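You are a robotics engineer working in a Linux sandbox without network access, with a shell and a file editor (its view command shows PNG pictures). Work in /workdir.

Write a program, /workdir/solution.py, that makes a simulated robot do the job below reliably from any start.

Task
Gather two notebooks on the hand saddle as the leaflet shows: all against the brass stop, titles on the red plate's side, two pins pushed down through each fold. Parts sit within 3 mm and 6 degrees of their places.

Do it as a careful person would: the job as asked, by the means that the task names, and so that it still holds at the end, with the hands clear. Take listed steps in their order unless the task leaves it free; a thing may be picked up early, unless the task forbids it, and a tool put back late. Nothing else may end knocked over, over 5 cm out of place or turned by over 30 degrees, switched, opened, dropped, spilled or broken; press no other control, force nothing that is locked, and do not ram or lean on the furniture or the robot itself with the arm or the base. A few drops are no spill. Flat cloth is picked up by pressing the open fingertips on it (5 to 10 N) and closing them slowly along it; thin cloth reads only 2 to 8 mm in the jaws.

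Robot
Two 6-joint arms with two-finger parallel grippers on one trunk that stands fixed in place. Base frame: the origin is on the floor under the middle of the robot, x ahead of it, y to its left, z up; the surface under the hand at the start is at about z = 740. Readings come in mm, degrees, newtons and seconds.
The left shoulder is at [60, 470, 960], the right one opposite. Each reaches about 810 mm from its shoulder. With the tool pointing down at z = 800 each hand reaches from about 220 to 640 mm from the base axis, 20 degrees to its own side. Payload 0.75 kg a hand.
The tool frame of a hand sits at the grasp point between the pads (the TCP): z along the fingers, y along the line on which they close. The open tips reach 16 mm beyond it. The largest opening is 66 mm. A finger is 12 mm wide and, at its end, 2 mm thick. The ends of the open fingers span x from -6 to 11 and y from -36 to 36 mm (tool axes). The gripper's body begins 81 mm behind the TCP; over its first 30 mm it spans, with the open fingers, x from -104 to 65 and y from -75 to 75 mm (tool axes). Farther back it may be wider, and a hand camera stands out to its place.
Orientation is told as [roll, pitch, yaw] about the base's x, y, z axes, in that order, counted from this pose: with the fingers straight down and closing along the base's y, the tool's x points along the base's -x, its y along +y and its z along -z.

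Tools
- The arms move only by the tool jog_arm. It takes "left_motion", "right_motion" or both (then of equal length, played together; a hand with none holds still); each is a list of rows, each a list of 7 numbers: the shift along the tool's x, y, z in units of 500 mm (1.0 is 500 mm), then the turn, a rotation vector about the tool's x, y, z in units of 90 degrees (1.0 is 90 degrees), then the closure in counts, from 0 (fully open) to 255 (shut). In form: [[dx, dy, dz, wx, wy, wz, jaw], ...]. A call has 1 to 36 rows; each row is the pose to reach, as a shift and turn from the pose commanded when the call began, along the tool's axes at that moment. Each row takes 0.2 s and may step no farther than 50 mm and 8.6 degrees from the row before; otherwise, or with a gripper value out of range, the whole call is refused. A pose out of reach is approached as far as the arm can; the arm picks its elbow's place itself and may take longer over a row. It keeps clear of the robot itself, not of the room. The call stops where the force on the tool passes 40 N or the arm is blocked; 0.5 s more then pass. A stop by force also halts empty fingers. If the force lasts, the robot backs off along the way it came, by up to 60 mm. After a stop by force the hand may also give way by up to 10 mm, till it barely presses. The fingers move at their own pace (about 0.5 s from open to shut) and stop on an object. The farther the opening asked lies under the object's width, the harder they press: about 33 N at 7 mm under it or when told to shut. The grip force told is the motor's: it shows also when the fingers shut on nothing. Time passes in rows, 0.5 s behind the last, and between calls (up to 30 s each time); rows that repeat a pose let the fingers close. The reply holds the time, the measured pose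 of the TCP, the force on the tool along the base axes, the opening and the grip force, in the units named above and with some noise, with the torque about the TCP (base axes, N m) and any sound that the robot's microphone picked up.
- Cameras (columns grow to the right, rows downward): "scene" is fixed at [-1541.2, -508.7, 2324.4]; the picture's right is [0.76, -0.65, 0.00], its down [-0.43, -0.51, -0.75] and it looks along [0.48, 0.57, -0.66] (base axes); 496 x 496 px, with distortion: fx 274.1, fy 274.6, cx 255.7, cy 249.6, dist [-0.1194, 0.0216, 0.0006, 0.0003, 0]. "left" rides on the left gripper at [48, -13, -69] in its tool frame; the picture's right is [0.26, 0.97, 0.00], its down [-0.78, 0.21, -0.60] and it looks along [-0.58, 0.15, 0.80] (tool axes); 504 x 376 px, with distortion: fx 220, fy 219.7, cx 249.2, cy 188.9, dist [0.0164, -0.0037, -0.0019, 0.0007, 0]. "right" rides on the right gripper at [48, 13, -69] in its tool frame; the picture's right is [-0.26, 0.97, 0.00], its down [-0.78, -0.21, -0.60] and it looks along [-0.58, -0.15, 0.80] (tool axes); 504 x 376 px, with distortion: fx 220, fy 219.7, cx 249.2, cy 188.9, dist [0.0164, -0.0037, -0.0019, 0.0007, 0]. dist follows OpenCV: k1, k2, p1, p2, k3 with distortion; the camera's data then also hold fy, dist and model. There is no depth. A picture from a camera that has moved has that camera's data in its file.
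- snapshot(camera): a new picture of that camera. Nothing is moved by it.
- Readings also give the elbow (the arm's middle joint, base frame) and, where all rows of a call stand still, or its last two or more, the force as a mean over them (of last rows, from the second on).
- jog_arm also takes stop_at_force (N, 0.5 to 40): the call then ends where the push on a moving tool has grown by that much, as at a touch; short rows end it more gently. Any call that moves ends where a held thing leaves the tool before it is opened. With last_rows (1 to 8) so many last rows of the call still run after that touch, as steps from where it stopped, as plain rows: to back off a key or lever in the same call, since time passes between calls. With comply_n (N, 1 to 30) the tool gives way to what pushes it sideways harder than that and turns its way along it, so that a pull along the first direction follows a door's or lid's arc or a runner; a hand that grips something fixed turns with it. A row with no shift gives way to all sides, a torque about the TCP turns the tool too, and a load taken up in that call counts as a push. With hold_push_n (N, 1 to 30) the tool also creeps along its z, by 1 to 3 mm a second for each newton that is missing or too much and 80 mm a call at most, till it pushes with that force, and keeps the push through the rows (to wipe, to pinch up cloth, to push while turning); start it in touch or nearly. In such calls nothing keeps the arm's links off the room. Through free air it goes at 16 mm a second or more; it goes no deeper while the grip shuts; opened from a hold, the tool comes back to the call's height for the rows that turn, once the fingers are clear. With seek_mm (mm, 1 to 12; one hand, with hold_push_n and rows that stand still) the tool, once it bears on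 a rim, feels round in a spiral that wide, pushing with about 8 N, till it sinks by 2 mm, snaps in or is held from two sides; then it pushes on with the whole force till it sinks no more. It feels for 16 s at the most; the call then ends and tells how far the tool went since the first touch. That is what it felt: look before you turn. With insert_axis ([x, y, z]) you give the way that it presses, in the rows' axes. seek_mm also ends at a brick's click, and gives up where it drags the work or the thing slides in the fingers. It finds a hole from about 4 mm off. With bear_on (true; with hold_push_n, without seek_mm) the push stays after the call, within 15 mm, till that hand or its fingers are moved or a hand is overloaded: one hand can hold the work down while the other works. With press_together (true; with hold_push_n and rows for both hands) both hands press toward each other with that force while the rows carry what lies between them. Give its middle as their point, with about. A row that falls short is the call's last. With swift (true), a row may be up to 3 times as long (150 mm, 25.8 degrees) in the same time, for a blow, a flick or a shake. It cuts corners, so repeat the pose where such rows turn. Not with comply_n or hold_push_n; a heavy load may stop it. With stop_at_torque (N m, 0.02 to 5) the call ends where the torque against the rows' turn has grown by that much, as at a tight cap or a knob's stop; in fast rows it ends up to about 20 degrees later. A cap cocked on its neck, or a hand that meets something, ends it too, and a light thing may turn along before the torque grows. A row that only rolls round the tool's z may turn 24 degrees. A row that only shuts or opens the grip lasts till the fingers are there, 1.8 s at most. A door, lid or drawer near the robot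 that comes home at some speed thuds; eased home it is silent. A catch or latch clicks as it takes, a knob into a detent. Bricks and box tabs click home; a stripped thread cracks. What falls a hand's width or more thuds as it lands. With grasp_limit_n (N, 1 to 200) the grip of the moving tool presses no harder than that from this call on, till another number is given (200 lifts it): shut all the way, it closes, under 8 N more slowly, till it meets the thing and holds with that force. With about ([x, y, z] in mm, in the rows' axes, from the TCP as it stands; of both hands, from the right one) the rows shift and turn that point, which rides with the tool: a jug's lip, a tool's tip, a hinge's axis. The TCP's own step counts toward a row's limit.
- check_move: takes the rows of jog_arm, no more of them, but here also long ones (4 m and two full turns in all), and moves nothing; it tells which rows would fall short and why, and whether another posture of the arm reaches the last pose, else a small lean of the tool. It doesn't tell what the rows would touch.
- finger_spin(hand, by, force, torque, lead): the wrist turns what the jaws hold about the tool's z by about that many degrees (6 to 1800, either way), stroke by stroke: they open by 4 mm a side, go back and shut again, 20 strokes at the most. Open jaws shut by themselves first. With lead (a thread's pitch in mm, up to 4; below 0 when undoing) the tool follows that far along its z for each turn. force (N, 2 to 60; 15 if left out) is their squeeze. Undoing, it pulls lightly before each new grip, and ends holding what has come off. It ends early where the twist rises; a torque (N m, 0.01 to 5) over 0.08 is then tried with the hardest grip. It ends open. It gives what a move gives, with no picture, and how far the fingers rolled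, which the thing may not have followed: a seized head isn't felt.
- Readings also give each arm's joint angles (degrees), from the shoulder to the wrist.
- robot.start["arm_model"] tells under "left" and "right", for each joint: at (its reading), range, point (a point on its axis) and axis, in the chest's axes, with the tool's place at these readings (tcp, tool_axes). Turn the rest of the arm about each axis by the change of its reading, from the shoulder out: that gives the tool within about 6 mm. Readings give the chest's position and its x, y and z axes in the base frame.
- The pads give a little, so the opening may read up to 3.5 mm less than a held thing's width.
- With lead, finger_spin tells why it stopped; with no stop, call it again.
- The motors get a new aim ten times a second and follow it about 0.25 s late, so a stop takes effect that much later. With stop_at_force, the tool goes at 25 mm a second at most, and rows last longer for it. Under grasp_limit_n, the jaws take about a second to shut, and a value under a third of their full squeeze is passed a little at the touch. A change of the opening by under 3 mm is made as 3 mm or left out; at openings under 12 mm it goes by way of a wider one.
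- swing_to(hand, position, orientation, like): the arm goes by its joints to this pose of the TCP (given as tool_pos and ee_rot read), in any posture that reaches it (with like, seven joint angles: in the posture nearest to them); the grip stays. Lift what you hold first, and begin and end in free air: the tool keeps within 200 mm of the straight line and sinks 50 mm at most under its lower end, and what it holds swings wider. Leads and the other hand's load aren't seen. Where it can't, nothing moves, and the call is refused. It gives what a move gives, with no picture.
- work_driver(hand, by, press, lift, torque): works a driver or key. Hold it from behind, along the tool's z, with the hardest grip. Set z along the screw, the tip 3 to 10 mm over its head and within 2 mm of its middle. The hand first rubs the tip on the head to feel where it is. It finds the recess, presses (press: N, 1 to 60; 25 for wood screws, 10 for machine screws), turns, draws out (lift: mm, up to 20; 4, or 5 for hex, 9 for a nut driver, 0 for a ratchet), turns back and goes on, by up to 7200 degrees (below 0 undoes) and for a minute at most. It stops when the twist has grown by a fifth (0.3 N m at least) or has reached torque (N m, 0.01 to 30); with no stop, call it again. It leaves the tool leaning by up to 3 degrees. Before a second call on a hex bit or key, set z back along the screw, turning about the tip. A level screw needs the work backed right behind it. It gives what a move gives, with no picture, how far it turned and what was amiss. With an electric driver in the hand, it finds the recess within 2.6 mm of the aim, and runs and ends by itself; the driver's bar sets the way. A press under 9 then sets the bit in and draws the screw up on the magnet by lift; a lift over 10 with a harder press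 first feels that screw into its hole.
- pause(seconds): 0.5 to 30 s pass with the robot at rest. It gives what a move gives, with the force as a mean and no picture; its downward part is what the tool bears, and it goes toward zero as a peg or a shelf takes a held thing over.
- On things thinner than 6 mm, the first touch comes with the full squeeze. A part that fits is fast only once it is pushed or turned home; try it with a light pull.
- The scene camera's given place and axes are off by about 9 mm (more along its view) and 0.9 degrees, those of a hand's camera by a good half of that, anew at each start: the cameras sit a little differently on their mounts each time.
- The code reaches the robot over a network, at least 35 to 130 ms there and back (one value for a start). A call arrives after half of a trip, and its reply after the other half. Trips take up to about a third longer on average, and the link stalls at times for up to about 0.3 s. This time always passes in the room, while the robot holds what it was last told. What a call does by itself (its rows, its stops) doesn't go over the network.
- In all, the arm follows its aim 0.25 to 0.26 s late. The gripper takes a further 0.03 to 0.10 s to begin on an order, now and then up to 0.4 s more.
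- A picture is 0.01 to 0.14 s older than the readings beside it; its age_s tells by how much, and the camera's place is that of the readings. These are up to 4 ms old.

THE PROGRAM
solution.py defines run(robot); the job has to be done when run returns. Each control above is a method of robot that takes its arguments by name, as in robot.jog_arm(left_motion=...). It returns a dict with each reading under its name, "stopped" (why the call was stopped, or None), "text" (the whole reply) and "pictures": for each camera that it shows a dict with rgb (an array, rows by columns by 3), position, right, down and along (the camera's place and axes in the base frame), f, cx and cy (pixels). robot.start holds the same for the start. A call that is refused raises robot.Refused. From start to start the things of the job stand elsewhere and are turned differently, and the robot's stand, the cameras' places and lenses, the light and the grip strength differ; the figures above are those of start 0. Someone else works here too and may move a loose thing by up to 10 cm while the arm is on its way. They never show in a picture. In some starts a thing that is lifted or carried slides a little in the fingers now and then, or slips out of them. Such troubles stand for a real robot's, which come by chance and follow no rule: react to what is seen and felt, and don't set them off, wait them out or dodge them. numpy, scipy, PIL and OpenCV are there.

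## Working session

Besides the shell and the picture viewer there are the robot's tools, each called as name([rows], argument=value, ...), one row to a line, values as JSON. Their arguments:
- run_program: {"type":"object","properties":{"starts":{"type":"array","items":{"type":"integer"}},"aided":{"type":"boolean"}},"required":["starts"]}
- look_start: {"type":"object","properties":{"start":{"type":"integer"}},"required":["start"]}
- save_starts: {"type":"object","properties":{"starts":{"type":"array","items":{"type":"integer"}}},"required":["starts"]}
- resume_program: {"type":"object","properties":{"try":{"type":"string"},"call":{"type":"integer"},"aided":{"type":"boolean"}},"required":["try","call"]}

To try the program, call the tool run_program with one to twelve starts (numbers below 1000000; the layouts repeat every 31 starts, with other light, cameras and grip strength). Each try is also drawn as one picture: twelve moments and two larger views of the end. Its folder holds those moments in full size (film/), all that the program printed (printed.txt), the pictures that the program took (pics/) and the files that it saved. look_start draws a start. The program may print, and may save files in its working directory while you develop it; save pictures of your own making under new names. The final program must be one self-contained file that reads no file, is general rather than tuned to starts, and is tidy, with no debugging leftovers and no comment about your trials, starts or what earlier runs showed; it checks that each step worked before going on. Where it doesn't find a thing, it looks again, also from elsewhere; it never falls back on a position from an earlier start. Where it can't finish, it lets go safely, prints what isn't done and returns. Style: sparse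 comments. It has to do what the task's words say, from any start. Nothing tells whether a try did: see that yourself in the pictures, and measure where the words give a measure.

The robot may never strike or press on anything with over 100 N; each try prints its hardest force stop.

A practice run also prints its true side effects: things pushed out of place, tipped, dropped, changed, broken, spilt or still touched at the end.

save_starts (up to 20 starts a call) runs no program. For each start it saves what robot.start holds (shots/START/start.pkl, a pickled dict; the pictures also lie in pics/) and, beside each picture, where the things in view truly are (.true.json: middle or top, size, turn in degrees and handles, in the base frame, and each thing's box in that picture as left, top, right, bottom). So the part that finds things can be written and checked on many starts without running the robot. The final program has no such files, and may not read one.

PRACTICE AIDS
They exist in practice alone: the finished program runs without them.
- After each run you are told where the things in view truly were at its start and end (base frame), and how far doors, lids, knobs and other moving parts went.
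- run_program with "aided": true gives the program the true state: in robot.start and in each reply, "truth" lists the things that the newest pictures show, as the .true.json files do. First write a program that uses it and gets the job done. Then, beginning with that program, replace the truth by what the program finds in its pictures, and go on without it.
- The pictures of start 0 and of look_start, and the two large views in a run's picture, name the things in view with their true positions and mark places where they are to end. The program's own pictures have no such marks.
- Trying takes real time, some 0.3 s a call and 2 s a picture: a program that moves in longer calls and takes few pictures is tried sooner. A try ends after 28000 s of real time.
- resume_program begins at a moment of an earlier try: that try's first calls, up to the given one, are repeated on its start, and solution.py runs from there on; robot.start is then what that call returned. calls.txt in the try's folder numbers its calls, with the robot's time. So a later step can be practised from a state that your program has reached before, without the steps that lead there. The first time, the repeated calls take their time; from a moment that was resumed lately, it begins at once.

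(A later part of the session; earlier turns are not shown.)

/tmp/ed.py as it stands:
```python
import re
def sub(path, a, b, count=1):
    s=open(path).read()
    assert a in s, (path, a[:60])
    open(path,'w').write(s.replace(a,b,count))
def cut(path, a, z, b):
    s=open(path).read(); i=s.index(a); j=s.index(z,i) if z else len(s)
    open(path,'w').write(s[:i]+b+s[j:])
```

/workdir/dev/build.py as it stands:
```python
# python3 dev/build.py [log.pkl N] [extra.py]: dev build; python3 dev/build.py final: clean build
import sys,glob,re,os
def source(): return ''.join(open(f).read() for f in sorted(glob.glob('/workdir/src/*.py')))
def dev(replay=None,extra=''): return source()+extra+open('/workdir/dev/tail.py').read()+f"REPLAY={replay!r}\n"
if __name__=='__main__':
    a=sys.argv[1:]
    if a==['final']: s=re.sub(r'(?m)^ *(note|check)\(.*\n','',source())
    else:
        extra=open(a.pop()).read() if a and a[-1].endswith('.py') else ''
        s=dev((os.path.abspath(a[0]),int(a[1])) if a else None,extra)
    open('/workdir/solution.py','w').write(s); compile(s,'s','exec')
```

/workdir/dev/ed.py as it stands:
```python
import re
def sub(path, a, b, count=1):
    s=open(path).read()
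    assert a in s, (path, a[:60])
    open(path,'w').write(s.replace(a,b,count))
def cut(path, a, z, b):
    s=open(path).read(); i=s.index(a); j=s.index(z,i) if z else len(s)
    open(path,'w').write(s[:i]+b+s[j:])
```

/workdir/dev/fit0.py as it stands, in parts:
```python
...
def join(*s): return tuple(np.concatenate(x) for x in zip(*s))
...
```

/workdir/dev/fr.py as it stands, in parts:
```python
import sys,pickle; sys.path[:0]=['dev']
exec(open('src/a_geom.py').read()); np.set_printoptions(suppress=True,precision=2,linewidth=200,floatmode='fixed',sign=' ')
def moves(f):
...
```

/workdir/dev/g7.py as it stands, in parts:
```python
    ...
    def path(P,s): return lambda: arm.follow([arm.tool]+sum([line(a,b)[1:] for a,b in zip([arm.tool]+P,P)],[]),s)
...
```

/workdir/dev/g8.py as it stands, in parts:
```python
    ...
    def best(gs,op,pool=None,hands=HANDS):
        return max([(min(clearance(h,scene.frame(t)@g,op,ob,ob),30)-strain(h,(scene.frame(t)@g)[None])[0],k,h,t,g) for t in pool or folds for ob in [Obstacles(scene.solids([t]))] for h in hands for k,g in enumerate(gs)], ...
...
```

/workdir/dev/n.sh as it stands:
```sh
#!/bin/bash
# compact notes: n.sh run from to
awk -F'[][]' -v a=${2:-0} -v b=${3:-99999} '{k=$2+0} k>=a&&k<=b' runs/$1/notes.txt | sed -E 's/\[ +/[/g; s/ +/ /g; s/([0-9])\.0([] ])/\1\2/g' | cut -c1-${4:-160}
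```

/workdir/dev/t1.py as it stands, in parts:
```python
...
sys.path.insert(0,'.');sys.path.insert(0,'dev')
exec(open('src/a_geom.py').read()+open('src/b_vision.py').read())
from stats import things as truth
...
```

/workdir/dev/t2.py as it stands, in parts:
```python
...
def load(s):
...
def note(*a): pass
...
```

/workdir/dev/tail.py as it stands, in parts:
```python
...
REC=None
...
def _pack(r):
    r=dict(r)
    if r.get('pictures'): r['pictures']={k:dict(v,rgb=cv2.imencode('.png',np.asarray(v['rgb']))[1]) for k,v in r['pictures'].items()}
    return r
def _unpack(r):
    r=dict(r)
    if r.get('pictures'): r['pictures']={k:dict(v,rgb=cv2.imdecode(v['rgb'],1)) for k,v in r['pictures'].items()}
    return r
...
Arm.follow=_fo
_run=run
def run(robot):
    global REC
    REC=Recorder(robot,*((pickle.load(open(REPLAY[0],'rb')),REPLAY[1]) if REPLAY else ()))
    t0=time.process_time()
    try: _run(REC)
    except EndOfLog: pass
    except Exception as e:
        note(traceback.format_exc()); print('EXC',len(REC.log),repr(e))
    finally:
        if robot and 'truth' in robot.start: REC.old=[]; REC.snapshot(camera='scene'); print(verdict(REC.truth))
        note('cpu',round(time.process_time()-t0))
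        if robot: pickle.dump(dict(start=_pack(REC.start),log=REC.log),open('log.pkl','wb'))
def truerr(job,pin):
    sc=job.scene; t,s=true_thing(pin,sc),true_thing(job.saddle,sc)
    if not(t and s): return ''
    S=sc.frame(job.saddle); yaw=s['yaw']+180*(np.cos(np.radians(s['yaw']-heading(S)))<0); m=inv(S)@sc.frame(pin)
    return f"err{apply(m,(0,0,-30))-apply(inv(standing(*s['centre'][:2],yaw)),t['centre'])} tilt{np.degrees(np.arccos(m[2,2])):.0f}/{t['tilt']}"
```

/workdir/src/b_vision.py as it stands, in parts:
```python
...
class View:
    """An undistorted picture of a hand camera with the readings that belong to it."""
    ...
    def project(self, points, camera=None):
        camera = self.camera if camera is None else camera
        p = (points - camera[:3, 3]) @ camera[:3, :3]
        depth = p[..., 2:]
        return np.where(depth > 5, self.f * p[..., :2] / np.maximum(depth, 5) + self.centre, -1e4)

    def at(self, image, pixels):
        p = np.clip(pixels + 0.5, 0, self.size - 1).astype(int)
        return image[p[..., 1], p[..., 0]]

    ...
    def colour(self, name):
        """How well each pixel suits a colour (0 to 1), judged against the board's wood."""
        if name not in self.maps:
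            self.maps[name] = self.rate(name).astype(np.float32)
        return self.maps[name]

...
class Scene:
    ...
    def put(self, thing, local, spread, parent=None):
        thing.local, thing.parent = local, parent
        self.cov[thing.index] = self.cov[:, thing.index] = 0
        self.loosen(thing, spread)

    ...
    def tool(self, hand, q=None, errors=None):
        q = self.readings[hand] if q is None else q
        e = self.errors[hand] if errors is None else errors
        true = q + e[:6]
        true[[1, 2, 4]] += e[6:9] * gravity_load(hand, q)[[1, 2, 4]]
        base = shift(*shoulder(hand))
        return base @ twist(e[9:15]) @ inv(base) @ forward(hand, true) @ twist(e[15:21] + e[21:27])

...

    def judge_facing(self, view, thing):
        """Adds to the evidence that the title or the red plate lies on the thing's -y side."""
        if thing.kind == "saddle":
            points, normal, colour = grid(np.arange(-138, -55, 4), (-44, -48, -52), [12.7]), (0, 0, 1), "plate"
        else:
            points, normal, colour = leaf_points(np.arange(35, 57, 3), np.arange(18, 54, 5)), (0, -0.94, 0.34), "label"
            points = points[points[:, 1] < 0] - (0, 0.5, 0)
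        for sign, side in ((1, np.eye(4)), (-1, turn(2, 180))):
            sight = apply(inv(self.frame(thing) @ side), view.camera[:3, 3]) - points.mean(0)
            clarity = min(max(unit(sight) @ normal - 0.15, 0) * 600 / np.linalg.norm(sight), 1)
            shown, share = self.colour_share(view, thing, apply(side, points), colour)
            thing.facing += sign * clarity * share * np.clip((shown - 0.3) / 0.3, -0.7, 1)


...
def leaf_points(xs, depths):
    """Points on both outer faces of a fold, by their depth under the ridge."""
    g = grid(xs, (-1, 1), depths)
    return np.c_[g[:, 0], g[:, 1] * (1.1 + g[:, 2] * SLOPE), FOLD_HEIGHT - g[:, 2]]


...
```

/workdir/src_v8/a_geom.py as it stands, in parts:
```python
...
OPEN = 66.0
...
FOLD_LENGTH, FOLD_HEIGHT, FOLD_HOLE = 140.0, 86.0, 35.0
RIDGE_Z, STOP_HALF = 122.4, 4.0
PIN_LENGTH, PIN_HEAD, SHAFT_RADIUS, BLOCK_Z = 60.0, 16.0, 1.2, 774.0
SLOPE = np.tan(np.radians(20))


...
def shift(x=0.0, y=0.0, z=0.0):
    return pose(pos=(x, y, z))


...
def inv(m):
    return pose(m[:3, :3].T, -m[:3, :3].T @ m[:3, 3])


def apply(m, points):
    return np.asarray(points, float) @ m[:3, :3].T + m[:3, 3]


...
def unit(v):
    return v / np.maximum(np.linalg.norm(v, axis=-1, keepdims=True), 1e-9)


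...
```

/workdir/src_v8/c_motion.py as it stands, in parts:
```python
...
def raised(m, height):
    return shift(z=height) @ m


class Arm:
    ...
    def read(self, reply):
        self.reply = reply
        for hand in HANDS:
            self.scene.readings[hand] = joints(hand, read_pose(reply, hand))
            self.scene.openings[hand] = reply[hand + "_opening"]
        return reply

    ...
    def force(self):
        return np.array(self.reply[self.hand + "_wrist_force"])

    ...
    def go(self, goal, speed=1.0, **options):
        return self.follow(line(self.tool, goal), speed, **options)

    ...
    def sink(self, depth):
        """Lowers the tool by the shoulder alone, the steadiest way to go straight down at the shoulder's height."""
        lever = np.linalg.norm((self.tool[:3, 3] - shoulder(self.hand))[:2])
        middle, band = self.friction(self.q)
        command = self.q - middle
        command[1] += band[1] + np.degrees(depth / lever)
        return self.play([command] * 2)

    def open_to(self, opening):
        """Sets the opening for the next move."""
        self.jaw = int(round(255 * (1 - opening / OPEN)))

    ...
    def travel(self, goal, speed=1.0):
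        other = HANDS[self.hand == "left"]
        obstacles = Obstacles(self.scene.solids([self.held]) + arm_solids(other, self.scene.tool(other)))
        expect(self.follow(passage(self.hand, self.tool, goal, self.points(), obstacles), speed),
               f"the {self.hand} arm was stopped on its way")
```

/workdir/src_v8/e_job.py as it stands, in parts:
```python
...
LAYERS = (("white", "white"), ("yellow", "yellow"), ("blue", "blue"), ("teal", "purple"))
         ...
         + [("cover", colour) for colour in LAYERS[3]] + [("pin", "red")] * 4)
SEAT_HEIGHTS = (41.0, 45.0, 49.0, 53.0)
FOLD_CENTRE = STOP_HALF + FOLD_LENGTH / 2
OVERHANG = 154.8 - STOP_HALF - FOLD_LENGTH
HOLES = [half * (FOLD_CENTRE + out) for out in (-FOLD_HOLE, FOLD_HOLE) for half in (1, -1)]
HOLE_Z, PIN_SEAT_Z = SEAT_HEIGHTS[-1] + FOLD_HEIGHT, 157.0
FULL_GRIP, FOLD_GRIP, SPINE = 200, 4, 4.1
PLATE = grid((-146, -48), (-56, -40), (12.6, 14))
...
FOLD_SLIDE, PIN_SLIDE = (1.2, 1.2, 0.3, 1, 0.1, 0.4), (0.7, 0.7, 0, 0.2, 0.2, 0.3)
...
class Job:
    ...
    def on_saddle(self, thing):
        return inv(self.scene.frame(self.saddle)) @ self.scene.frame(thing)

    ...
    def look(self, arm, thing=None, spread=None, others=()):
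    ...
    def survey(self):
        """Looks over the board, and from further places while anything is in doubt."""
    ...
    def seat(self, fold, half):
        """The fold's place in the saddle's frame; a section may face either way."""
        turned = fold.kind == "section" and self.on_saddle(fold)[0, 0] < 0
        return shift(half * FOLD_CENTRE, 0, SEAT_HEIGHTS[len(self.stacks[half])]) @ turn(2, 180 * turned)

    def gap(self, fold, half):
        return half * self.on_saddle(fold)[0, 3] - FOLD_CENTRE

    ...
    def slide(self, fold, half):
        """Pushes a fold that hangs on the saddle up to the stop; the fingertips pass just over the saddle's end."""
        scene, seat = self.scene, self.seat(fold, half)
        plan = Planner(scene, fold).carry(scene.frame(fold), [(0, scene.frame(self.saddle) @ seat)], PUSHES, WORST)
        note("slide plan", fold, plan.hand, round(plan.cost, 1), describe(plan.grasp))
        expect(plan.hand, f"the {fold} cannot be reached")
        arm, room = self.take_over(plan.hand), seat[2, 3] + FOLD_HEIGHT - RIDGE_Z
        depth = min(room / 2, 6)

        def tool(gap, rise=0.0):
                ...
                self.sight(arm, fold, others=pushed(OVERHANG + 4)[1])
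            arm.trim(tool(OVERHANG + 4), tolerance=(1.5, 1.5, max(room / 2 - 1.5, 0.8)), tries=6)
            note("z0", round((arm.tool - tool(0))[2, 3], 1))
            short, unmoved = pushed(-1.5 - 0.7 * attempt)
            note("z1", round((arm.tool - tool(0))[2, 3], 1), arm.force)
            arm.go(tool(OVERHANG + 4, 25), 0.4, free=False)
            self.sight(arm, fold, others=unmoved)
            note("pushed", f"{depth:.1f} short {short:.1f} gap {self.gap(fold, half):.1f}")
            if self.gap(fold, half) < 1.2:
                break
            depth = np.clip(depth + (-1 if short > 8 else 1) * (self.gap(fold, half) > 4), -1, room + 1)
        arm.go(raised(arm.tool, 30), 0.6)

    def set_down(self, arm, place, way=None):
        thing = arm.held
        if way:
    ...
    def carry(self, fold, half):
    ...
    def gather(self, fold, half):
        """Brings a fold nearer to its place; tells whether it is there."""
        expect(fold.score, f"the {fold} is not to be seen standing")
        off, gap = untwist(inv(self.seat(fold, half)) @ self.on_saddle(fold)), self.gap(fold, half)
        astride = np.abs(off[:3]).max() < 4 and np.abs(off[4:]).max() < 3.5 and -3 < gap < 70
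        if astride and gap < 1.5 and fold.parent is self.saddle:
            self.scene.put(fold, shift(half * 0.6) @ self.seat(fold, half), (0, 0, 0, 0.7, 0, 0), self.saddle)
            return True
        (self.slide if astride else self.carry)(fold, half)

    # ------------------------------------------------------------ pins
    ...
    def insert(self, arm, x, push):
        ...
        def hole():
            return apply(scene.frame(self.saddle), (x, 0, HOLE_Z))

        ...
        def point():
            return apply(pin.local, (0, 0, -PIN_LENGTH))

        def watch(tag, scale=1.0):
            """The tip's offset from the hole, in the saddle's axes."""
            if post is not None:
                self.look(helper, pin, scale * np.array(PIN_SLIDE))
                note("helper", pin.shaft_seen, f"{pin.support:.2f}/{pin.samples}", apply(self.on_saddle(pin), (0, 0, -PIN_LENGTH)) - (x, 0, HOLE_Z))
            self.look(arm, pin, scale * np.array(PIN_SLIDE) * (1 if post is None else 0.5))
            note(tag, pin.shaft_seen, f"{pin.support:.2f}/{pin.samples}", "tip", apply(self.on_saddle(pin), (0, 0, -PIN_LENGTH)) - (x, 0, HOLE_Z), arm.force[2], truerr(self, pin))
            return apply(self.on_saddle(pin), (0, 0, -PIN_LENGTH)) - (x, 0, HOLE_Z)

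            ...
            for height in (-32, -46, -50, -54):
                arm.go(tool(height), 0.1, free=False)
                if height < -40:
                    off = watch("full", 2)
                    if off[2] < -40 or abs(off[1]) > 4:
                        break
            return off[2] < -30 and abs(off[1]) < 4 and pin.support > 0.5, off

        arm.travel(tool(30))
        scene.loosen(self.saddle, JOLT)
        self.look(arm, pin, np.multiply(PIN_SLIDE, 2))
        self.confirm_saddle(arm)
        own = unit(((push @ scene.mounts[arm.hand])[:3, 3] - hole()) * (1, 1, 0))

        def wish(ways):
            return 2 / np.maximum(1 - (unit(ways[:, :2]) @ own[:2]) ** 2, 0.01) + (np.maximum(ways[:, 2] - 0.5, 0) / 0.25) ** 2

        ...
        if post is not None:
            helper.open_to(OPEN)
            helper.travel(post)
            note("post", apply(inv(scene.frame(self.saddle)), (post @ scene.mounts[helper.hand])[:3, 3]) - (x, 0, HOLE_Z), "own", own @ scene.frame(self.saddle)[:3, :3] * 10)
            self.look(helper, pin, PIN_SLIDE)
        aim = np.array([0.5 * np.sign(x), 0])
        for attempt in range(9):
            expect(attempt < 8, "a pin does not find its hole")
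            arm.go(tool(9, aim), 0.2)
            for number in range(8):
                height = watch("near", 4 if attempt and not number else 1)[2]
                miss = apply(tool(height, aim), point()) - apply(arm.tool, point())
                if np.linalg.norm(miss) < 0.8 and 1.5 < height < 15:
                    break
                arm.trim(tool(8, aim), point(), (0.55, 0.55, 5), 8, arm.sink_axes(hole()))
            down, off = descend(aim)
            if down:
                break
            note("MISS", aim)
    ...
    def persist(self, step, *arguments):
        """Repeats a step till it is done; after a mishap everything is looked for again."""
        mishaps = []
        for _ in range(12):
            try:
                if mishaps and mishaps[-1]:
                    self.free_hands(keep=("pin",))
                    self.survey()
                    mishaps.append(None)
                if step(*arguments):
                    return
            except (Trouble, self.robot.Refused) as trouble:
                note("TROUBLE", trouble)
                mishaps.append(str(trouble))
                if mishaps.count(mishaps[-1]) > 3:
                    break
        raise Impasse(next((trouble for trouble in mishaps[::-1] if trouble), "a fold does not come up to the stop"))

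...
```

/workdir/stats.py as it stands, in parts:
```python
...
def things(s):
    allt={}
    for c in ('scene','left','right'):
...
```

```bash
cd /workdir && cat > /tmp/v3.py <<'E'
import sys,pickle; sys.path[:0]=['/workdir','/workdir/dev']
import build
G={}; exec(build.source(),G); globals().update(G)
for run in ['040_start32','040_start36','040_start45','035_start0','035_start10']:
    o=run+':'
    for d in pickle.load(open(f'/tmp/pins_{run}.pkl','rb')):
        if d['tip'][2]-139>-7: continue
        v=View.__new__(View); v.__dict__.update(f=d['f'],centre=d['centre'],size=np.array([504,376]),image=d['image'].astype(np.float32),clear=d['clear'],camera=d['camera'],wood=d['wood'],maps={})
        soft=cv2.GaussianBlur(v.image,(0,0),1.0)+8
        v.tone=100*np.log(np.dstack([soft[...,0]/soft[...,1],soft[...,2]/soft[...,1],soft.max(2)]))
        x=min(HOLES,key=lambda h:abs(h-d['tip'][0])); col='teal' if x<0 else 'purple'
        F=d['saddle']@shift(x,0,53); eye=apply(inv(F),v.camera[:3,3])
        deep=min(139-d['tip'][2]-1,16); best=[]
        for side in (-1,1):
            if side*eye[1]+(eye[2]-86)*SLOPE<8: continue
            depths=np.linspace(5,deep,8)
            P=leaf_points([0],depths); P=P[P[:,1]*side>0]
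            px=v.project(apply(F,P)); n=unit(px[-1]-px[0]); n=np.array([-n[1],n[0]]); s=v.f/np.linalg.norm(eye-(0,0,78))
            offs=np.arange(-11,11.1,.5)
            pts=px[None]+offs[:,None,None]*s*n
            res=[]
            c=v.at(v.colour(col),pts); ok=v.at(v.clear,pts)
            line=(np.minimum(c[:-12],c[12:])-c[6:-6])*ok[6:-6]*ok[:-12]*ok[12:]
            im=v.at(v.tone[...,0],pts); sg=1 if col=='teal' else -1
            l2=np.minimum(sg*(im[6:-6]-im[:-12]),sg*(im[6:-6]-im[12:]))*ok[6:-6]*ok[:-12]*ok[12:]
            best.append(f"{line.mean(1).max():.2f}/{np.median(l2,1).max():.0f}")
        o+=f"{chr(10) if False else ''} {d['call']}{'o' if d['own'] else 'h'}{col[0]}{d['tip'][2]-139:.0f} {','.join(best)} |"
    print(o)
E
python3 /tmp/v3.py
```

```text
040_start32: 891hp-11 0.00/1 | 892op-11 0.00/1 | 894hp-21 -0.00/0 | 895op-21 0.00/-1 | 898hp-42 -0.01/-0 | 899op-42 0.00/-2 | 930ht-9 0.00/1 | 931ot-9 0.00/1 | 933ht-20 0.00/-1 | 934ot-20 0.00/3 | 937ht-42 0.00/0 | 938ot-42 0.00/1 | 1004hp-11 0.00/2 | 1005op-10 0.00/1 | 1007hp-20 0.00/1 | 1008op-20 0.00/-0 | 1011hp-42 0.00/2 | 1012op-41 0.00/1 | 1039ht-11 0.02/-3,0.11/1 | 1040ot-11 0.00/10 | 1042ht-20 0.00/-2,0.00/1 | 1043ot-20 0.00/7 | 1046ht-42 0.00/-4,0.00/1 | 1047ot-43 0.00/13 |
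040_start36: 482hp-12 0.00/-4 | 483op-12 0.00/-0 | 485hp-20 -0.03/-2 | 486op-20 0.00/0 | 489hp-42 -0.01/-2 | 490op-42 0.01/-0 | 523ht-16 0.00/2 | 524ot-16 0.00/1 | 526ht-22 0.00/2 | 527ot-22 0.00/-1 | 530ht-42 0.00/-2 | 531ot-43 0.00/1 | 560hp-12 0.00/0 | 561op-13 0.00/0 | 563hp-22 0.00/-1 | 564op-22 0.00/0 | 567hp-42 0.00/-3 | 568op-43 0.00/0 | 601ht-11 0.21/-2,0.31/-3 | 602ot-11 0.00/8 | 604ht-21 0.06/-1,0.17/-2 | 605ot-22 0.00/4 | 659ht-11 0.23/0,0.27/-2 | 660ot-12 0.00/7 | 662ht-18 0.05/-0,0.16/-2 | 663ot-19 0.00/5 | 668ht-12 0.20/4,0.18/2 | 669ot-13 0.56/56 | 671ht-14 0.14/4,0.00/3 | 672ot-15 0.52/52 | 675ht-45 0.00/1,0.00/3 | 676ot-44 0.59/42 |
040_start45: 515hp-23 0.00/3 | 516op-23 0.32/3 | 519hp-43 0.00/5 | 520op-42 0.27/6 | 547ht-11 0.14/-2 | 548ot-11 0.00/0 | 550ht-23 0.04/-3 | 551ot-22 0.00/0 | 554ht-42 0.00/-3 | 555ot-42 0.00/0 | 592hp-11 0.00/0 | 593op-11 0.00/1 | 595hp-23 0.20/-1 | 596op-22 0.00/0 | 599hp-43 0.13/-0 | 600op-42 0.05/1 | 638ht-10 0.00/1 | 639ot-9 0.00/16 | 641ht-22 0.00/2 | 642ot-21 0.00/15 | 645ht-43 0.00/1 | 646ot-43 0.00/14 |
035_start0: 402op-12 0.25/9 | 403hp-12 0.00/-2 | 636ot-13 0.00/-1 | 637ht-13 0.00/1 | 668op-10 0.00/0 | 669hp-10 0.00/-0 | 694ot-13 0.00/12 | 695ht-13 0.00/-1 |
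035_start10: 430op-12 0.15/8 | 431hp-12 -0.02/-3 | 489ot-10 0.00/2 | 490ht-10 0.00/-0 | 525op-9 0.00/1 | 526hp-9 0.00/-0 | 575ot-10 0.00/16 | 576ht-10 0.00/2 |
```

```bash
cd /workdir && python3 - <<'E'
import sys; sys.path.insert(0,'dev')
from ed import *
sub('src/b_vision.py','''    def judge_facing(self, view, thing):''','''    def shaft_outside(self, view, x, depth):
        """Whether a pin's shaft shows in front of the cover, down to this depth under the hole at x."""
        frame = self.frame(self.things[1]) @ shift(x, 0, HOLE_Z - FOLD_HEIGHT)
        eye, points = apply(inv(frame), view.camera[:3, 3]), leaf_points([0], np.linspace(5, np.clip(depth, 6, 16), 8))
        pixels = view.project(apply(frame, points[points[:, 1] * eye[1] > 0]))
        across = unit(pixels[-1] - pixels[0])[::-1] * (-1, 1) * view.f / np.linalg.norm(eye - points[0])
        pixels = pixels + np.arange(-11, 11.1, 0.5)[:, None, None] * across
        hue = np.where(view.at(view.clear, pixels), view.at(view.tone[..., 0], pixels), np.nan)
        left, right = np.nan_to_num(hue[6:-6] - hue[:-12]), np.nan_to_num(hue[6:-6] - hue[12:])
        note("outside", np.median(np.minimum(abs(left), abs(right)) * (left * right > 0), 1).max().round())
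        return np.median(np.minimum(abs(left), abs(right)) * (left * right > 0), 1).max() > 27

    def judge_facing(self, view, thing):''')
sub('src/e_job.py','HOLE_Z, PIN_SEAT_Z = SEAT_HEIGHTS[-1] + FOLD_HEIGHT, 157.0\n','')
sub('src/e_job.py','SEAT_HEIGHTS = (41.0, 45.0, 49.0, 53.0)\n','')
sub('src/a_geom.py','RIDGE_Z, STOP_HALF = 122.4, 4.0\n','RIDGE_Z, STOP_HALF = 122.4, 4.0\nSEAT_HEIGHTS = (41.0, 45.0, 49.0, 53.0)\nHOLE_Z, PIN_SEAT_Z = SEAT_HEIGHTS[-1] + FOLD_HEIGHT, 157.0\n')
cut('src/e_job.py','        def watch(tag, scale=1.0):','        arm.travel(tool(30))','''        def watch(scale=1.0):
            """The tip's offset from the hole, in the saddle's axes, and whether the shaft is seen to pass outside."""
            views = [self.look(viewer, pin, scale * share * np.array(PIN_SLIDE)) for viewer, share in viewers]
            off = apply(self.on_saddle(pin), (0, 0, -PIN_LENGTH)) - (x, 0, HOLE_Z)
            note("tip", f"{pin.support:.2f}/{pin.samples}", off, arm.force[2], truerr(self, pin))
            return off, off[2] < -6 and any(scene.shaft_outside(view, x, -off[2] - 1) for view in views)

        def descend(aim):
            """Takes the tip down by stages for as long as it stays inside; tells where it got to."""
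            arm.sink(apply(arm.tool, point())[2] - hole()[2] + 12)
            for least, leeway, heights in ((6, 2.9, [-23]), (14.5, 3.4, [-33]), (22, 3.8, [-40, -46])):
                off, outside = watch(1 + least / 8)
                if outside or -off[2] < least or abs(off[1]) > leeway or abs(off[0]) > 4.5:
                    note("WOULDMISS")
                    if not FORCE: return False, off
                for height in heights:
                    arm.go(tool(height, aim * (height > -30) / 2), 0.1, free=False)
            for height in (-50, -54, None):
                off, outside = watch(2)
                if outside or off[2] < -40 or abs(off[1]) > 4.5 or not height:
                    return not outside and off[2] < -30 and abs(off[1]) < 4.5 and pin.support > 0.5 and not FORCE, off
                arm.go(tool(height), 0.1, free=False)

''')
sub('src/e_job.py','''        if post is not None:
            helper.open_to(OPEN)''','''        viewers = [(arm, 1)] if post is None else [(helper, 1), (arm, 0.5)]
        if post is not None:
            helper.open_to(OPEN)''')
sub('src/e_job.py','height = watch("near", 4 if attempt and not number else 1)[2]','height = watch(4 if attempt and not number else 1)[0][2]')
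sub('src/e_job.py','''            arm.go(tool(9, aim), 0.2)
''','''            if FORCE: aim = FORCE(attempt, own @ scene.frame(self.saddle)[:3, :3])
            arm.go(tool(9, aim), 0.2)
''')
sub('src/e_job.py','FULL_GRIP, FOLD_GRIP','FORCE = None\nFULL_GRIP, FOLD_GRIP')
sub('src/e_job.py','''            if self.gap(fold, half) < 1.2:
                break
''','''            home = self.gap(fold, half) < min(1.2 + 0.5 * attempt, 2.2)
            if home:
                break
''')
sub('src/e_job.py','''        arm.go(raised(arm.tool, 30), 0.6)

    def set_down''','''        arm.go(raised(arm.tool, 30), 0.6)
        return home

    def set_down''')
sub('src/e_job.py','''        if astride and gap < 1.5 and fold.parent is self.saddle:
            self.scene.put(fold, shift(half * 0.6) @ self.seat(fold, half), (0, 0, 0, 0.7, 0, 0), self.saddle)
            return True
        (self.slide if astride else self.carry)(fold, half)
''','''        if not astride:
            self.carry(fold, half)
        elif (gap < 1.5 and fold.parent is self.saddle) or self.slide(fold, half):
            self.scene.put(fold, shift(half * 0.6) @ self.seat(fold, half), (0, 0, 0, 0.7, 0, 0), self.saddle)
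            return True
''')
sub('src/e_job.py','''"""Pushes a fold that hangs on the saddle up to the stop; the fingertips pass just over the saddle's end."""''','''"""Pushes a fold along the saddle, the fingertips passing just over its end; tells whether it is at the stop."""''')
E
cp -r src src_v9; grep -n "pin plan" runs/040_start36/notes.txt runs/040_start45/notes.txt | cut -c1-100; head -c 600 runs/040_start36/calls.txt; sed -n '570,575p' runs/040_start36/calls.txt | cut -c1-200
```

```text
runs/040_start36/notes.txt:266:[460] pin plan 39.0 left 0.1 along23 across9 off39 cam+1
runs/040_start36/notes.txt:283:[494] pin plan -39.0 left 2.2 along37 across16 off-39 cam+1
runs/040_start36/notes.txt:303:[535] pin plan 109.0 left 0.0 along17 across10 off109 cam+1
runs/040_start36/notes.txt:322:[572] pin plan -109.0 right 2.7 along-8 across50 off-109 cam-1
runs/040_start36/notes.txt:389:[723] pin plan -109.0 None inf None
runs/040_start36/notes.txt:395:[764] pin plan -109.0 None inf None
runs/040_start36/notes.txt:400:[787] pin plan -109.0 None inf None
runs/040_start36/notes.txt:406:[828] pin plan -109.0 None inf None
runs/040_start45/notes.txt:228:[484] pin plan 39.0 left 2.8 along-7 across-45 off39 cam-1
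runs/040_start45/notes.txt:247:[524] pin plan -39.0 left 0.7 along-11 across-33 off-39 cam-1
runs/040_start45/notes.txt:264:[559] pin plan 109.0 left 3.2 along-24 across-51 off109 cam-1
runs/040_start45/notes.txt:288:[604] pin plan -109.0 left 0.3 along-5 across-30 off-109 cam-1
1 2.1 s swing_to
2 3.5 s swing_to
3 3.6 s snapshot
4 5.2 s swing_to
5 5.3 s snapshot
6 6.9 s swing_to
7 7.0 s snapshot
8 8.8 s swing_to
9 8.9 s snapshot
10 10.9 s swing_to
11 13.0 s swing_to
12 13.1 s snapshot
13 14.7 s swing_to
14 14.8 s snapshot
15 16.4 s swing_to
16 16.5 s snapshot
17 18.4 s swing_to
18 18.4 s snapshot
19 20.5 s swing_to
20 42.1 s jog_arm
21 42.2 s snapshot
22 44.1 s jog_arm
23 44.2 s snapshot
24 46.1 s jog_arm
25 46.1 s snapshot
26 47.6 s jog_arm
27 49.0 s jog_arm
28 50.4 s jog_arm
29 54.4 s jog_arm
30 55.7 s jog_arm
31 55.8 s snapshot
32 58.5 s jog_arm
33 60.3 s jog_arm
3570 932.9 s jog_arm
571 933.0 s snapshot
572 934.5 s jog_arm
573 937.9 s jog_arm
574 940.7 s jog_arm
575 940.8 s snapshot
```

```bash
cd /workdir && python3 - <<'E'
import sys; sys.path.insert(0,'dev')
from ed import *
sub('dev/tail.py','''_run=run
def run(robot):
    global REC
''','''STATES={}
def get_state(job):
    sc=job.scene; T=sc.things; ix=lambda t:T.index(t) if isinstance(t,Thing) else t
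    return copy.deepcopy(dict(scene={k:v for k,v in vars(sc).items() if k!='things'},things=[{k:ix(v) for k,v in vars(t).items() if k!='shape'} for t in T],
        arms={h:{k:ix(v) for k,v in vars(a).items() if k not in('robot','scene','reply')} for h,a in job.arms.items()},stacks={h:[ix(t) for t in s] for h,s in job.stacks.items()},pins=[ix(t) for t in job.pins],
        rest={k:getattr(job,k) for k in('holes','rounds','levels','pin_lean')}))
def set_state(job,s):
    sc=job.scene; T=sc.things; ob=lambda i:T[i] if isinstance(i,int) else i
    vars(sc).update(s['scene']); vars(job).update(s['rest'])
    for t,d in zip(T,s['things']): vars(t).update(d); t.parent=ob(t.parent)
    for h,d in s['arms'].items(): a=job.arms[h]; vars(a).update(d); a.held=ob(a.held); a.reply=REC.start
    job.stacks={h:[T[i] for i in v] for h,v in s['stacks'].items()}; job.pins=[T[i] for i in s['pins']]
def _keep(f):
    def g(job,*a):
        STATES.setdefault(len(REC.log),get_state(job)); return f(job,*a)
    return g
Job.gather,Job.fasten=_keep(Job.gather),_keep(Job.fasten)
RESUME=globals().get('RESUME')
def resume(robot):
    log,n=RESUME; old=pickle.load(open(log,'rb')); s=old['states'][n] if 'states' in old else pickle.load(open(log+'.states','rb'))[n]
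    REC.start=_unpack(old['start']); REC.log=old['log'][:n]; REC.truth=[]
    init=Job.__init__
    def i2(job,r): init(job,r); set_state(job,s)
    Job.__init__=i2
    def work(job):
        if hasattr(job,'assemble'): return job.assemble()
        while job.holes: job.persist(job.fasten)
    Job.work=work
_run=run
def run(robot):
    global REC
''')
sub('dev/tail.py','''    t0=time.process_time()
''','''    t0=time.process_time()
    if RESUME: resume(robot)
''')
sub('dev/tail.py',"dict(start=_pack(REC.start),log=REC.log)","dict(start=_pack(REC.start),log=REC.log,states=STATES)")
sub('src/e_job.py','''        self.survey()
        left_half = 1 if self.scene.frame(self.saddle)[1, 0] > 0 else -1
        for layer, colours in enumerate(LAYERS):
            for half in (left_half, -left_half)[::1 if layer % 2 else -1]:
''','''        self.survey()
        self.assemble()

    def assemble(self):
        left_half = 1 if self.scene.frame(self.saddle)[1, 0] > 0 else -1
        for layer, colours in enumerate(LAYERS):
            for half in (half for half in (left_half, -left_half)[::1 if layer % 2 else -1] if len(self.stacks[half]) == layer):
''')
sub('dev/build.py',"def dev(replay=None,extra=''): return source()+extra","def dev(replay=None,extra=''): return source()+extra")
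sub('dev/build.py',"        s=dev((os.path.abspath(a[0]),int(a[1])) if a else None,extra)","        s=dev(None,extra+(f'RESUME={(os.path.abspath(a[0]),int(a[1]))!r}\\n' if a else ''))")
E
cat > dev/states.py <<'E'
# python3 dev/states.py SRC RUN : states of an old run, for resuming
import sys,glob,pickle; sys.path[:0]=['/workdir','/workdir/dev']
import build
src,run=sys.argv[1:3]
build.source=lambda:''.join(open(f).read() for f in sorted(glob.glob(f'/workdir/{src}/*.py')))
G={}; exec(build.dev((f'runs/{run}/log.pkl',10**6)),G); G['note']=lambda *a:None; G['run'](None)
pickle.dump(G['STATES'],open(f'runs/{run}/log.pkl.states','wb')); print(run,list(G['STATES']))
E
export OMP_NUM_THREADS=1; (python3 dev/states.py src_v8 040_start36 & python3 dev/states.py src_v8 040_start45; wait); python3 dev/states.py src_v8 040_start32
```

```text
040_start45 [19, 80, 101, 117, 140, 151, 169, 191, 202, 240, 264, 275, 297, 308, 384, 404, 417, 439, 450, 471, 484, 524, 559, 604]
Not done, as a pin or its hole cannot be reached. Still to place: red pin
040_start36 [19, 39, 63, 79, 103, 114, 154, 177, 195, 219, 239, 267, 289, 310, 334, 345, 363, 387, 400, 418, 440, 460, 494, 535, 572, 719, 760, 783, 824]
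040_start32 [37, 60, 95, 112, 135, 158, 283, 525, 546, 561, 578, 599, 610, 630, 647, 672, 683, 702, 724, 735, 752, 776, 797, 903, 942, 1016]
```

```bash
cd /workdir && cat > /tmp/x1.py <<'E'
def FORCE(attempt, own):
    if attempt >= 5: raise EndOfLog
    note("AIM", attempt)
    return np.array([0, np.sign(own[1]) * (-3, 0, -2.2, -3.5, 0)[attempt]])
E
python3 dev/build.py runs/040_start36/log.pkl 572 /tmp/x1.py
```

```text
(no output)
```

resume_program(try="040_start36", call=572, aided=true)

```text
start 36: the program ran to its end; ended at 1198 s after 247 calls; force stops 0; side effects: register pin is still touched; picture: runs/041_start36/film.png
truly, at the start (base frame, mm): gathering saddle middle [578.0, 68.0, 824.0], turned 118.0 degrees; white folded section middle [374.0, 365.0, 795.0], turned -88.0 degrees; white folded section middle [623.0, -238.0, 795.0], turned -92.0 degrees; yellow folded section middle [383.0, -79.0, 795.0], turned 85.0 degrees; yellow folded section middle [646.0, 410.0, 788.0], turned -82.0 degrees; blue folded section middle [504.0, 439.0, 795.0], turned 101.0 degrees; blue folded section middle [361.0, -316.0, 795.0], turned -70.0 degrees; teal folded cover middle [333.0, 169.0, 788.0], turned -97.0 degrees; purple folded cover middle [513.0, -348.0, 795.0], turned -60.0 degrees; red register pin middle [361.0, 68.0, 782.0], turned -88.0 degrees; red register pin middle [363.0, 18.0, 782.0], turned -88.0 degrees; red register pin middle [416.0, 70.0, 782.0], turned -88.0 degrees; red register pin middle [418.0, 20.0, 782.0], turned -88.0 degrees; gathering board middle [488.0, 48.0, 757.0], turned -88.0 degrees
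truly, at the end (base frame, mm): gathering saddle middle [578.0, 68.0, 824.0], turned 118.0 degrees; yellow folded section middle [614.0, 2.0, 839.0], turned 118.0 degrees; teal folded cover middle [618.0, 0.0, 854.0], turned 120.0 degrees; purple folded cover middle [543.0, 134.0, 849.0], turned 118.0 degrees; red register pin middle [560.0, 103.0, 879.0], turned -82.0 degrees; red register pin middle [598.0, 34.0, 880.0], turned -58.0 degrees; red register pin middle [635.0, -25.0, 887.0], turned -115.0 degrees; gathering board middle [488.0, 48.0, 757.0], turned -88.0 degrees; gathering leaflet middle [871.0, -8.0, 873.0], turned -93.0 degrees
truly, parts that move: brown mailer right inner wall turns from 90 (shut) to 0 (open) degrees: -0 at the start, -0 to -0 on the way, -0 at the end; brown mailer right wall top turns from 90 (shut) to 0 (open) degrees: -0 at the start, -0 to -0 on the way, -0 at the end
GOOD 4 bad teal[-79  -3 102]a6 red[-109   -7  135]a10
```

```bash
cd /workdir && dev/n.sh 041_start36 572 900 130 | grep -v -E "outside [0-9]$|outside 1[0-9]$|refit" | awk '/ tip / && !/ -[0-9.]+\] /{next} {print}'
```

```text
[572] pin plan -109 right 2.7 along-8 across50 off-109 cam-1
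[575] pick red sup1.00/33 S0.85/161 est[33.7 163.2 28.9] rpy[1.9 -1.6 61.6] true[33.6 163.3 30] y-26 t4
[577] pick red sup0.97/36 S0.79/137 est[34.3 162.3 29.2] rpy[3.7 -2.6 61.5] true[33.6 163.3 30] y-26 t4
[579] pick red sup0.85/40 S0.75/138 est[33.7 163.1 29.4] rpy[1.3 -1.3 61.6] true[33.6 163.3 30] y-26 t4
[580] grip 11.7
[582] held red sup0.93/28 S0.81/151 est[32 163.6 68.7] rpy[0.1 1.1 61.8] true[31.9 164.3 69] y-25 t4 hand[14.7 -1.8 29.8] F[1.8 3.
[584] saddle 10 0.9
[585] saddle 131 0.78
[586] post [219.2 6.7 109.5] own [-0.3 10 -0]
[587] AIM 0
[600] tip 1.00/28 [-0.2 -4.9 6.5] 1.1 err[-0.8 -0.6 -0.5] tilt1/1
[614] tip 1.00/28 [-0 -5.4 11.4] 1.1 err[-1.5 -0.9 -0.6] tilt1/0
[627] tip 1.00/28 [-0.2 -4.6 6.8] -1.4 err[-0.6 -0.6 -0.2] tilt1/1
[632] tip 1.00/28 [0.1 -5.1 6.2] -1.7 err[-1.3 -0.5 -0.8] tilt1/0
[637] tip 0.96/27 [0.2 -5.4 8.8] -2.7 err[-1 -0.9 -0.2] tilt1/1
[648] tip 1.00/25 [-0.2 -1.1 -10.3] -0.5 err[-0.8 -0.4 -0.3] tilt1/2
[648] outside 2.0
[648] outside 10.0
[651] tip 1.00/23 [0.2 -2.6 -15.5] 0.9 err[0.1 0 0.5] tilt1/0
[651] outside 5.0
[651] outside 5.0
[654] tip 1.00/14 [-0.8 -3 -32.1] 2.6 err[0.1 -1 -1.1] tilt1/0
[654] outside 5.0
[654] outside 4.0
[658] tip 1.00/8 [-1 -0.7 -42.6] 3.4 err[0.2 -0.5 -0.6] tilt0/1
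[658] outside 5.0
[658] outside 5.0
[658] MISS [0 -3]
[658] AIM 1
[661] odd teal0.21/39
[664] odd teal0.29/45
[664] tip 1.00/28 [0.2 -1.9 8.9] -2.7 err[-0.2 0.8 -0.1] tilt1/1
[668] odd teal0.29/45
[668] tip 0.96/28 [0.3 -2.5 10.5] -1.3 err[0.4 1 -0.5] tilt1/1
[672] odd teal0.37/46
[672] tip 0.96/28 [0.2 -2.1 7.7] 2.4 err[-0.2 0.5 -0.3] tilt1/1
[681] odd teal0.35/46
[681] tip 0.96/27 [0.2 -2.3 8.1] 1 err[-0.1 0.4 -0.9] tilt1/1
[684] odd teal0.23/44
[684] tip 0.96/27 [0.2 -1.8 9.4] -0.2 err[0.3 -0.4 -0.6] tilt1/1
[687] odd teal0.45/56
[687] tip 1.00/25 [-0.4 -0.7 -10.2] 1.2 err[-0.2 -0.5 -0.2] tilt1/3
[687] outside 2.0
[687] outside 8.0
[690] tip 1.00/22 [0.6 -1.3 -17] -0.1 err[0.1 0.1 -0] tilt1/0
[690] outside 3.0
[690] outside 6.0
[693] tip 1.00/14 [-1.2 -3.1 -34.3] 1.8 err[-0 -1.4 -0.3] tilt2/1
[693] outside 6.0
[693] outside 5.0
[697] tip 0.88/8 [-0.8 0.3 -41.7] 3.9 err[1.2 1 0.3] tilt1/2
[697] outside 3.0
[697] outside 6.0
[697] MISS [0 0]
[697] AIM 2
[704] tip 0.96/28 [-0.3 -5 9.9] -2.6 err[0.4 0.3 -0.1] tilt1/1
[717] tip 1.00/28 [-0.7 -4 -4.2] 2 err[0.8 -0.7 0.8] tilt0/2
[717] WOULDMISS
[720] tip 1.00/26 [-1.1 -7.1 -11.5] 0.1 err[-0.6 -0.5 0.5] tilt3/0
[720] outside 4.0
[720] outside 7.0
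[720] WOULDMISS
[723] tip 0.89/18 [-0.1 -3.4 -25.1] 3.9 err[-0.4 2.9 -0.1] tilt1/7
[723] outside 4.0
[723] outside 5.0
[727] tip 0.83/12 [-0.2 -5.8 -36.2] 4.2 err[-1.2 4.1 0.7] tilt3/12
[727] outside 4.0
[727] outside 6.0
[727] MISS [0 -2.2]
[727] AIM 3
[756] tip 0.96/26 [-0.1 -5.1 6] -2.5 err[-0.1 0.3 -0.2] tilt7/7
[764] tip 1.00/26 [0.1 -5 4] -1.6 err[-0.9 -0.1 -0.2] tilt7/7
[776] tip 1.00/25 [0.4 -4.3 -9.4] 1.8 err[-0.7 0.1 0.4] tilt6/6
[776] outside 4.0
[776] outside 8.0
[776] WOULDMISS
[779] tip 1.00/21 [-0.3 -4 -17.5] 0.5 err[-0.9 2.1 0.5] tilt1/4
[779] outside 5.0
[779] outside 9.0
[779] WOULDMISS
[782] tip 1.00/19 [-1.2 -4.8 -22.7] 0.6 err[-0.4 1.9 0.3] tilt1/5
[782] outside 4.0
[782] outside 6.0
[782] WOULDMISS
[786] tip 1.00/10 [-1.8 -5.7 -39.7] 3.9 err[-0.5 5.3 0.3] tilt3/13
[786] outside 5.0
[786] outside 5.0
[786] MISS [0 -3.5]
[786] AIM 4
[797] tip 1.00/22 [0.1 -2.5 7.3] 0.3 err[-0.9 0.4 -0.1] tilt10/10
[805] tip 1.00/22 [0.7 -1.1 8.1] 0.5 err[-0.9 0.4 -0.2] tilt9/10
[808] tip 1.00/18 [-0.1 -5.4 -13.7] 0.8 err[-0.8 -2.2 0.5] tilt13/8
[808] outside 3.0
[808] outside 9.0
[808] WOULDMISS
[811] tip 0.67/12 [0.4 -17.1 -33] 1.7 err[0.9 -6.8 -0.2] tilt17/2
[811] outside 5.0
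[811] outside 6.0
[811] WOULDMISS
[813] odd teal0.42/40
[814] odd teal0.13/52
[814] tip 0.85/27 [1.8 -4.3 -7.7] -0.9 err[-0.8 -0.5 -0.8] tilt5/3
[814] outside 4.0
[814] outside 14.0
[814] WOULDMISS
[818] odd teal0.27/77
[818] tip 0.85/13 [1.5 -6.5 -33.3] 6 err[1.1 4 0.4] tilt7/9
[818] outside 5.0
[818] outside 8.0
[818] MISS [0 0]
[819] cpu 21
```

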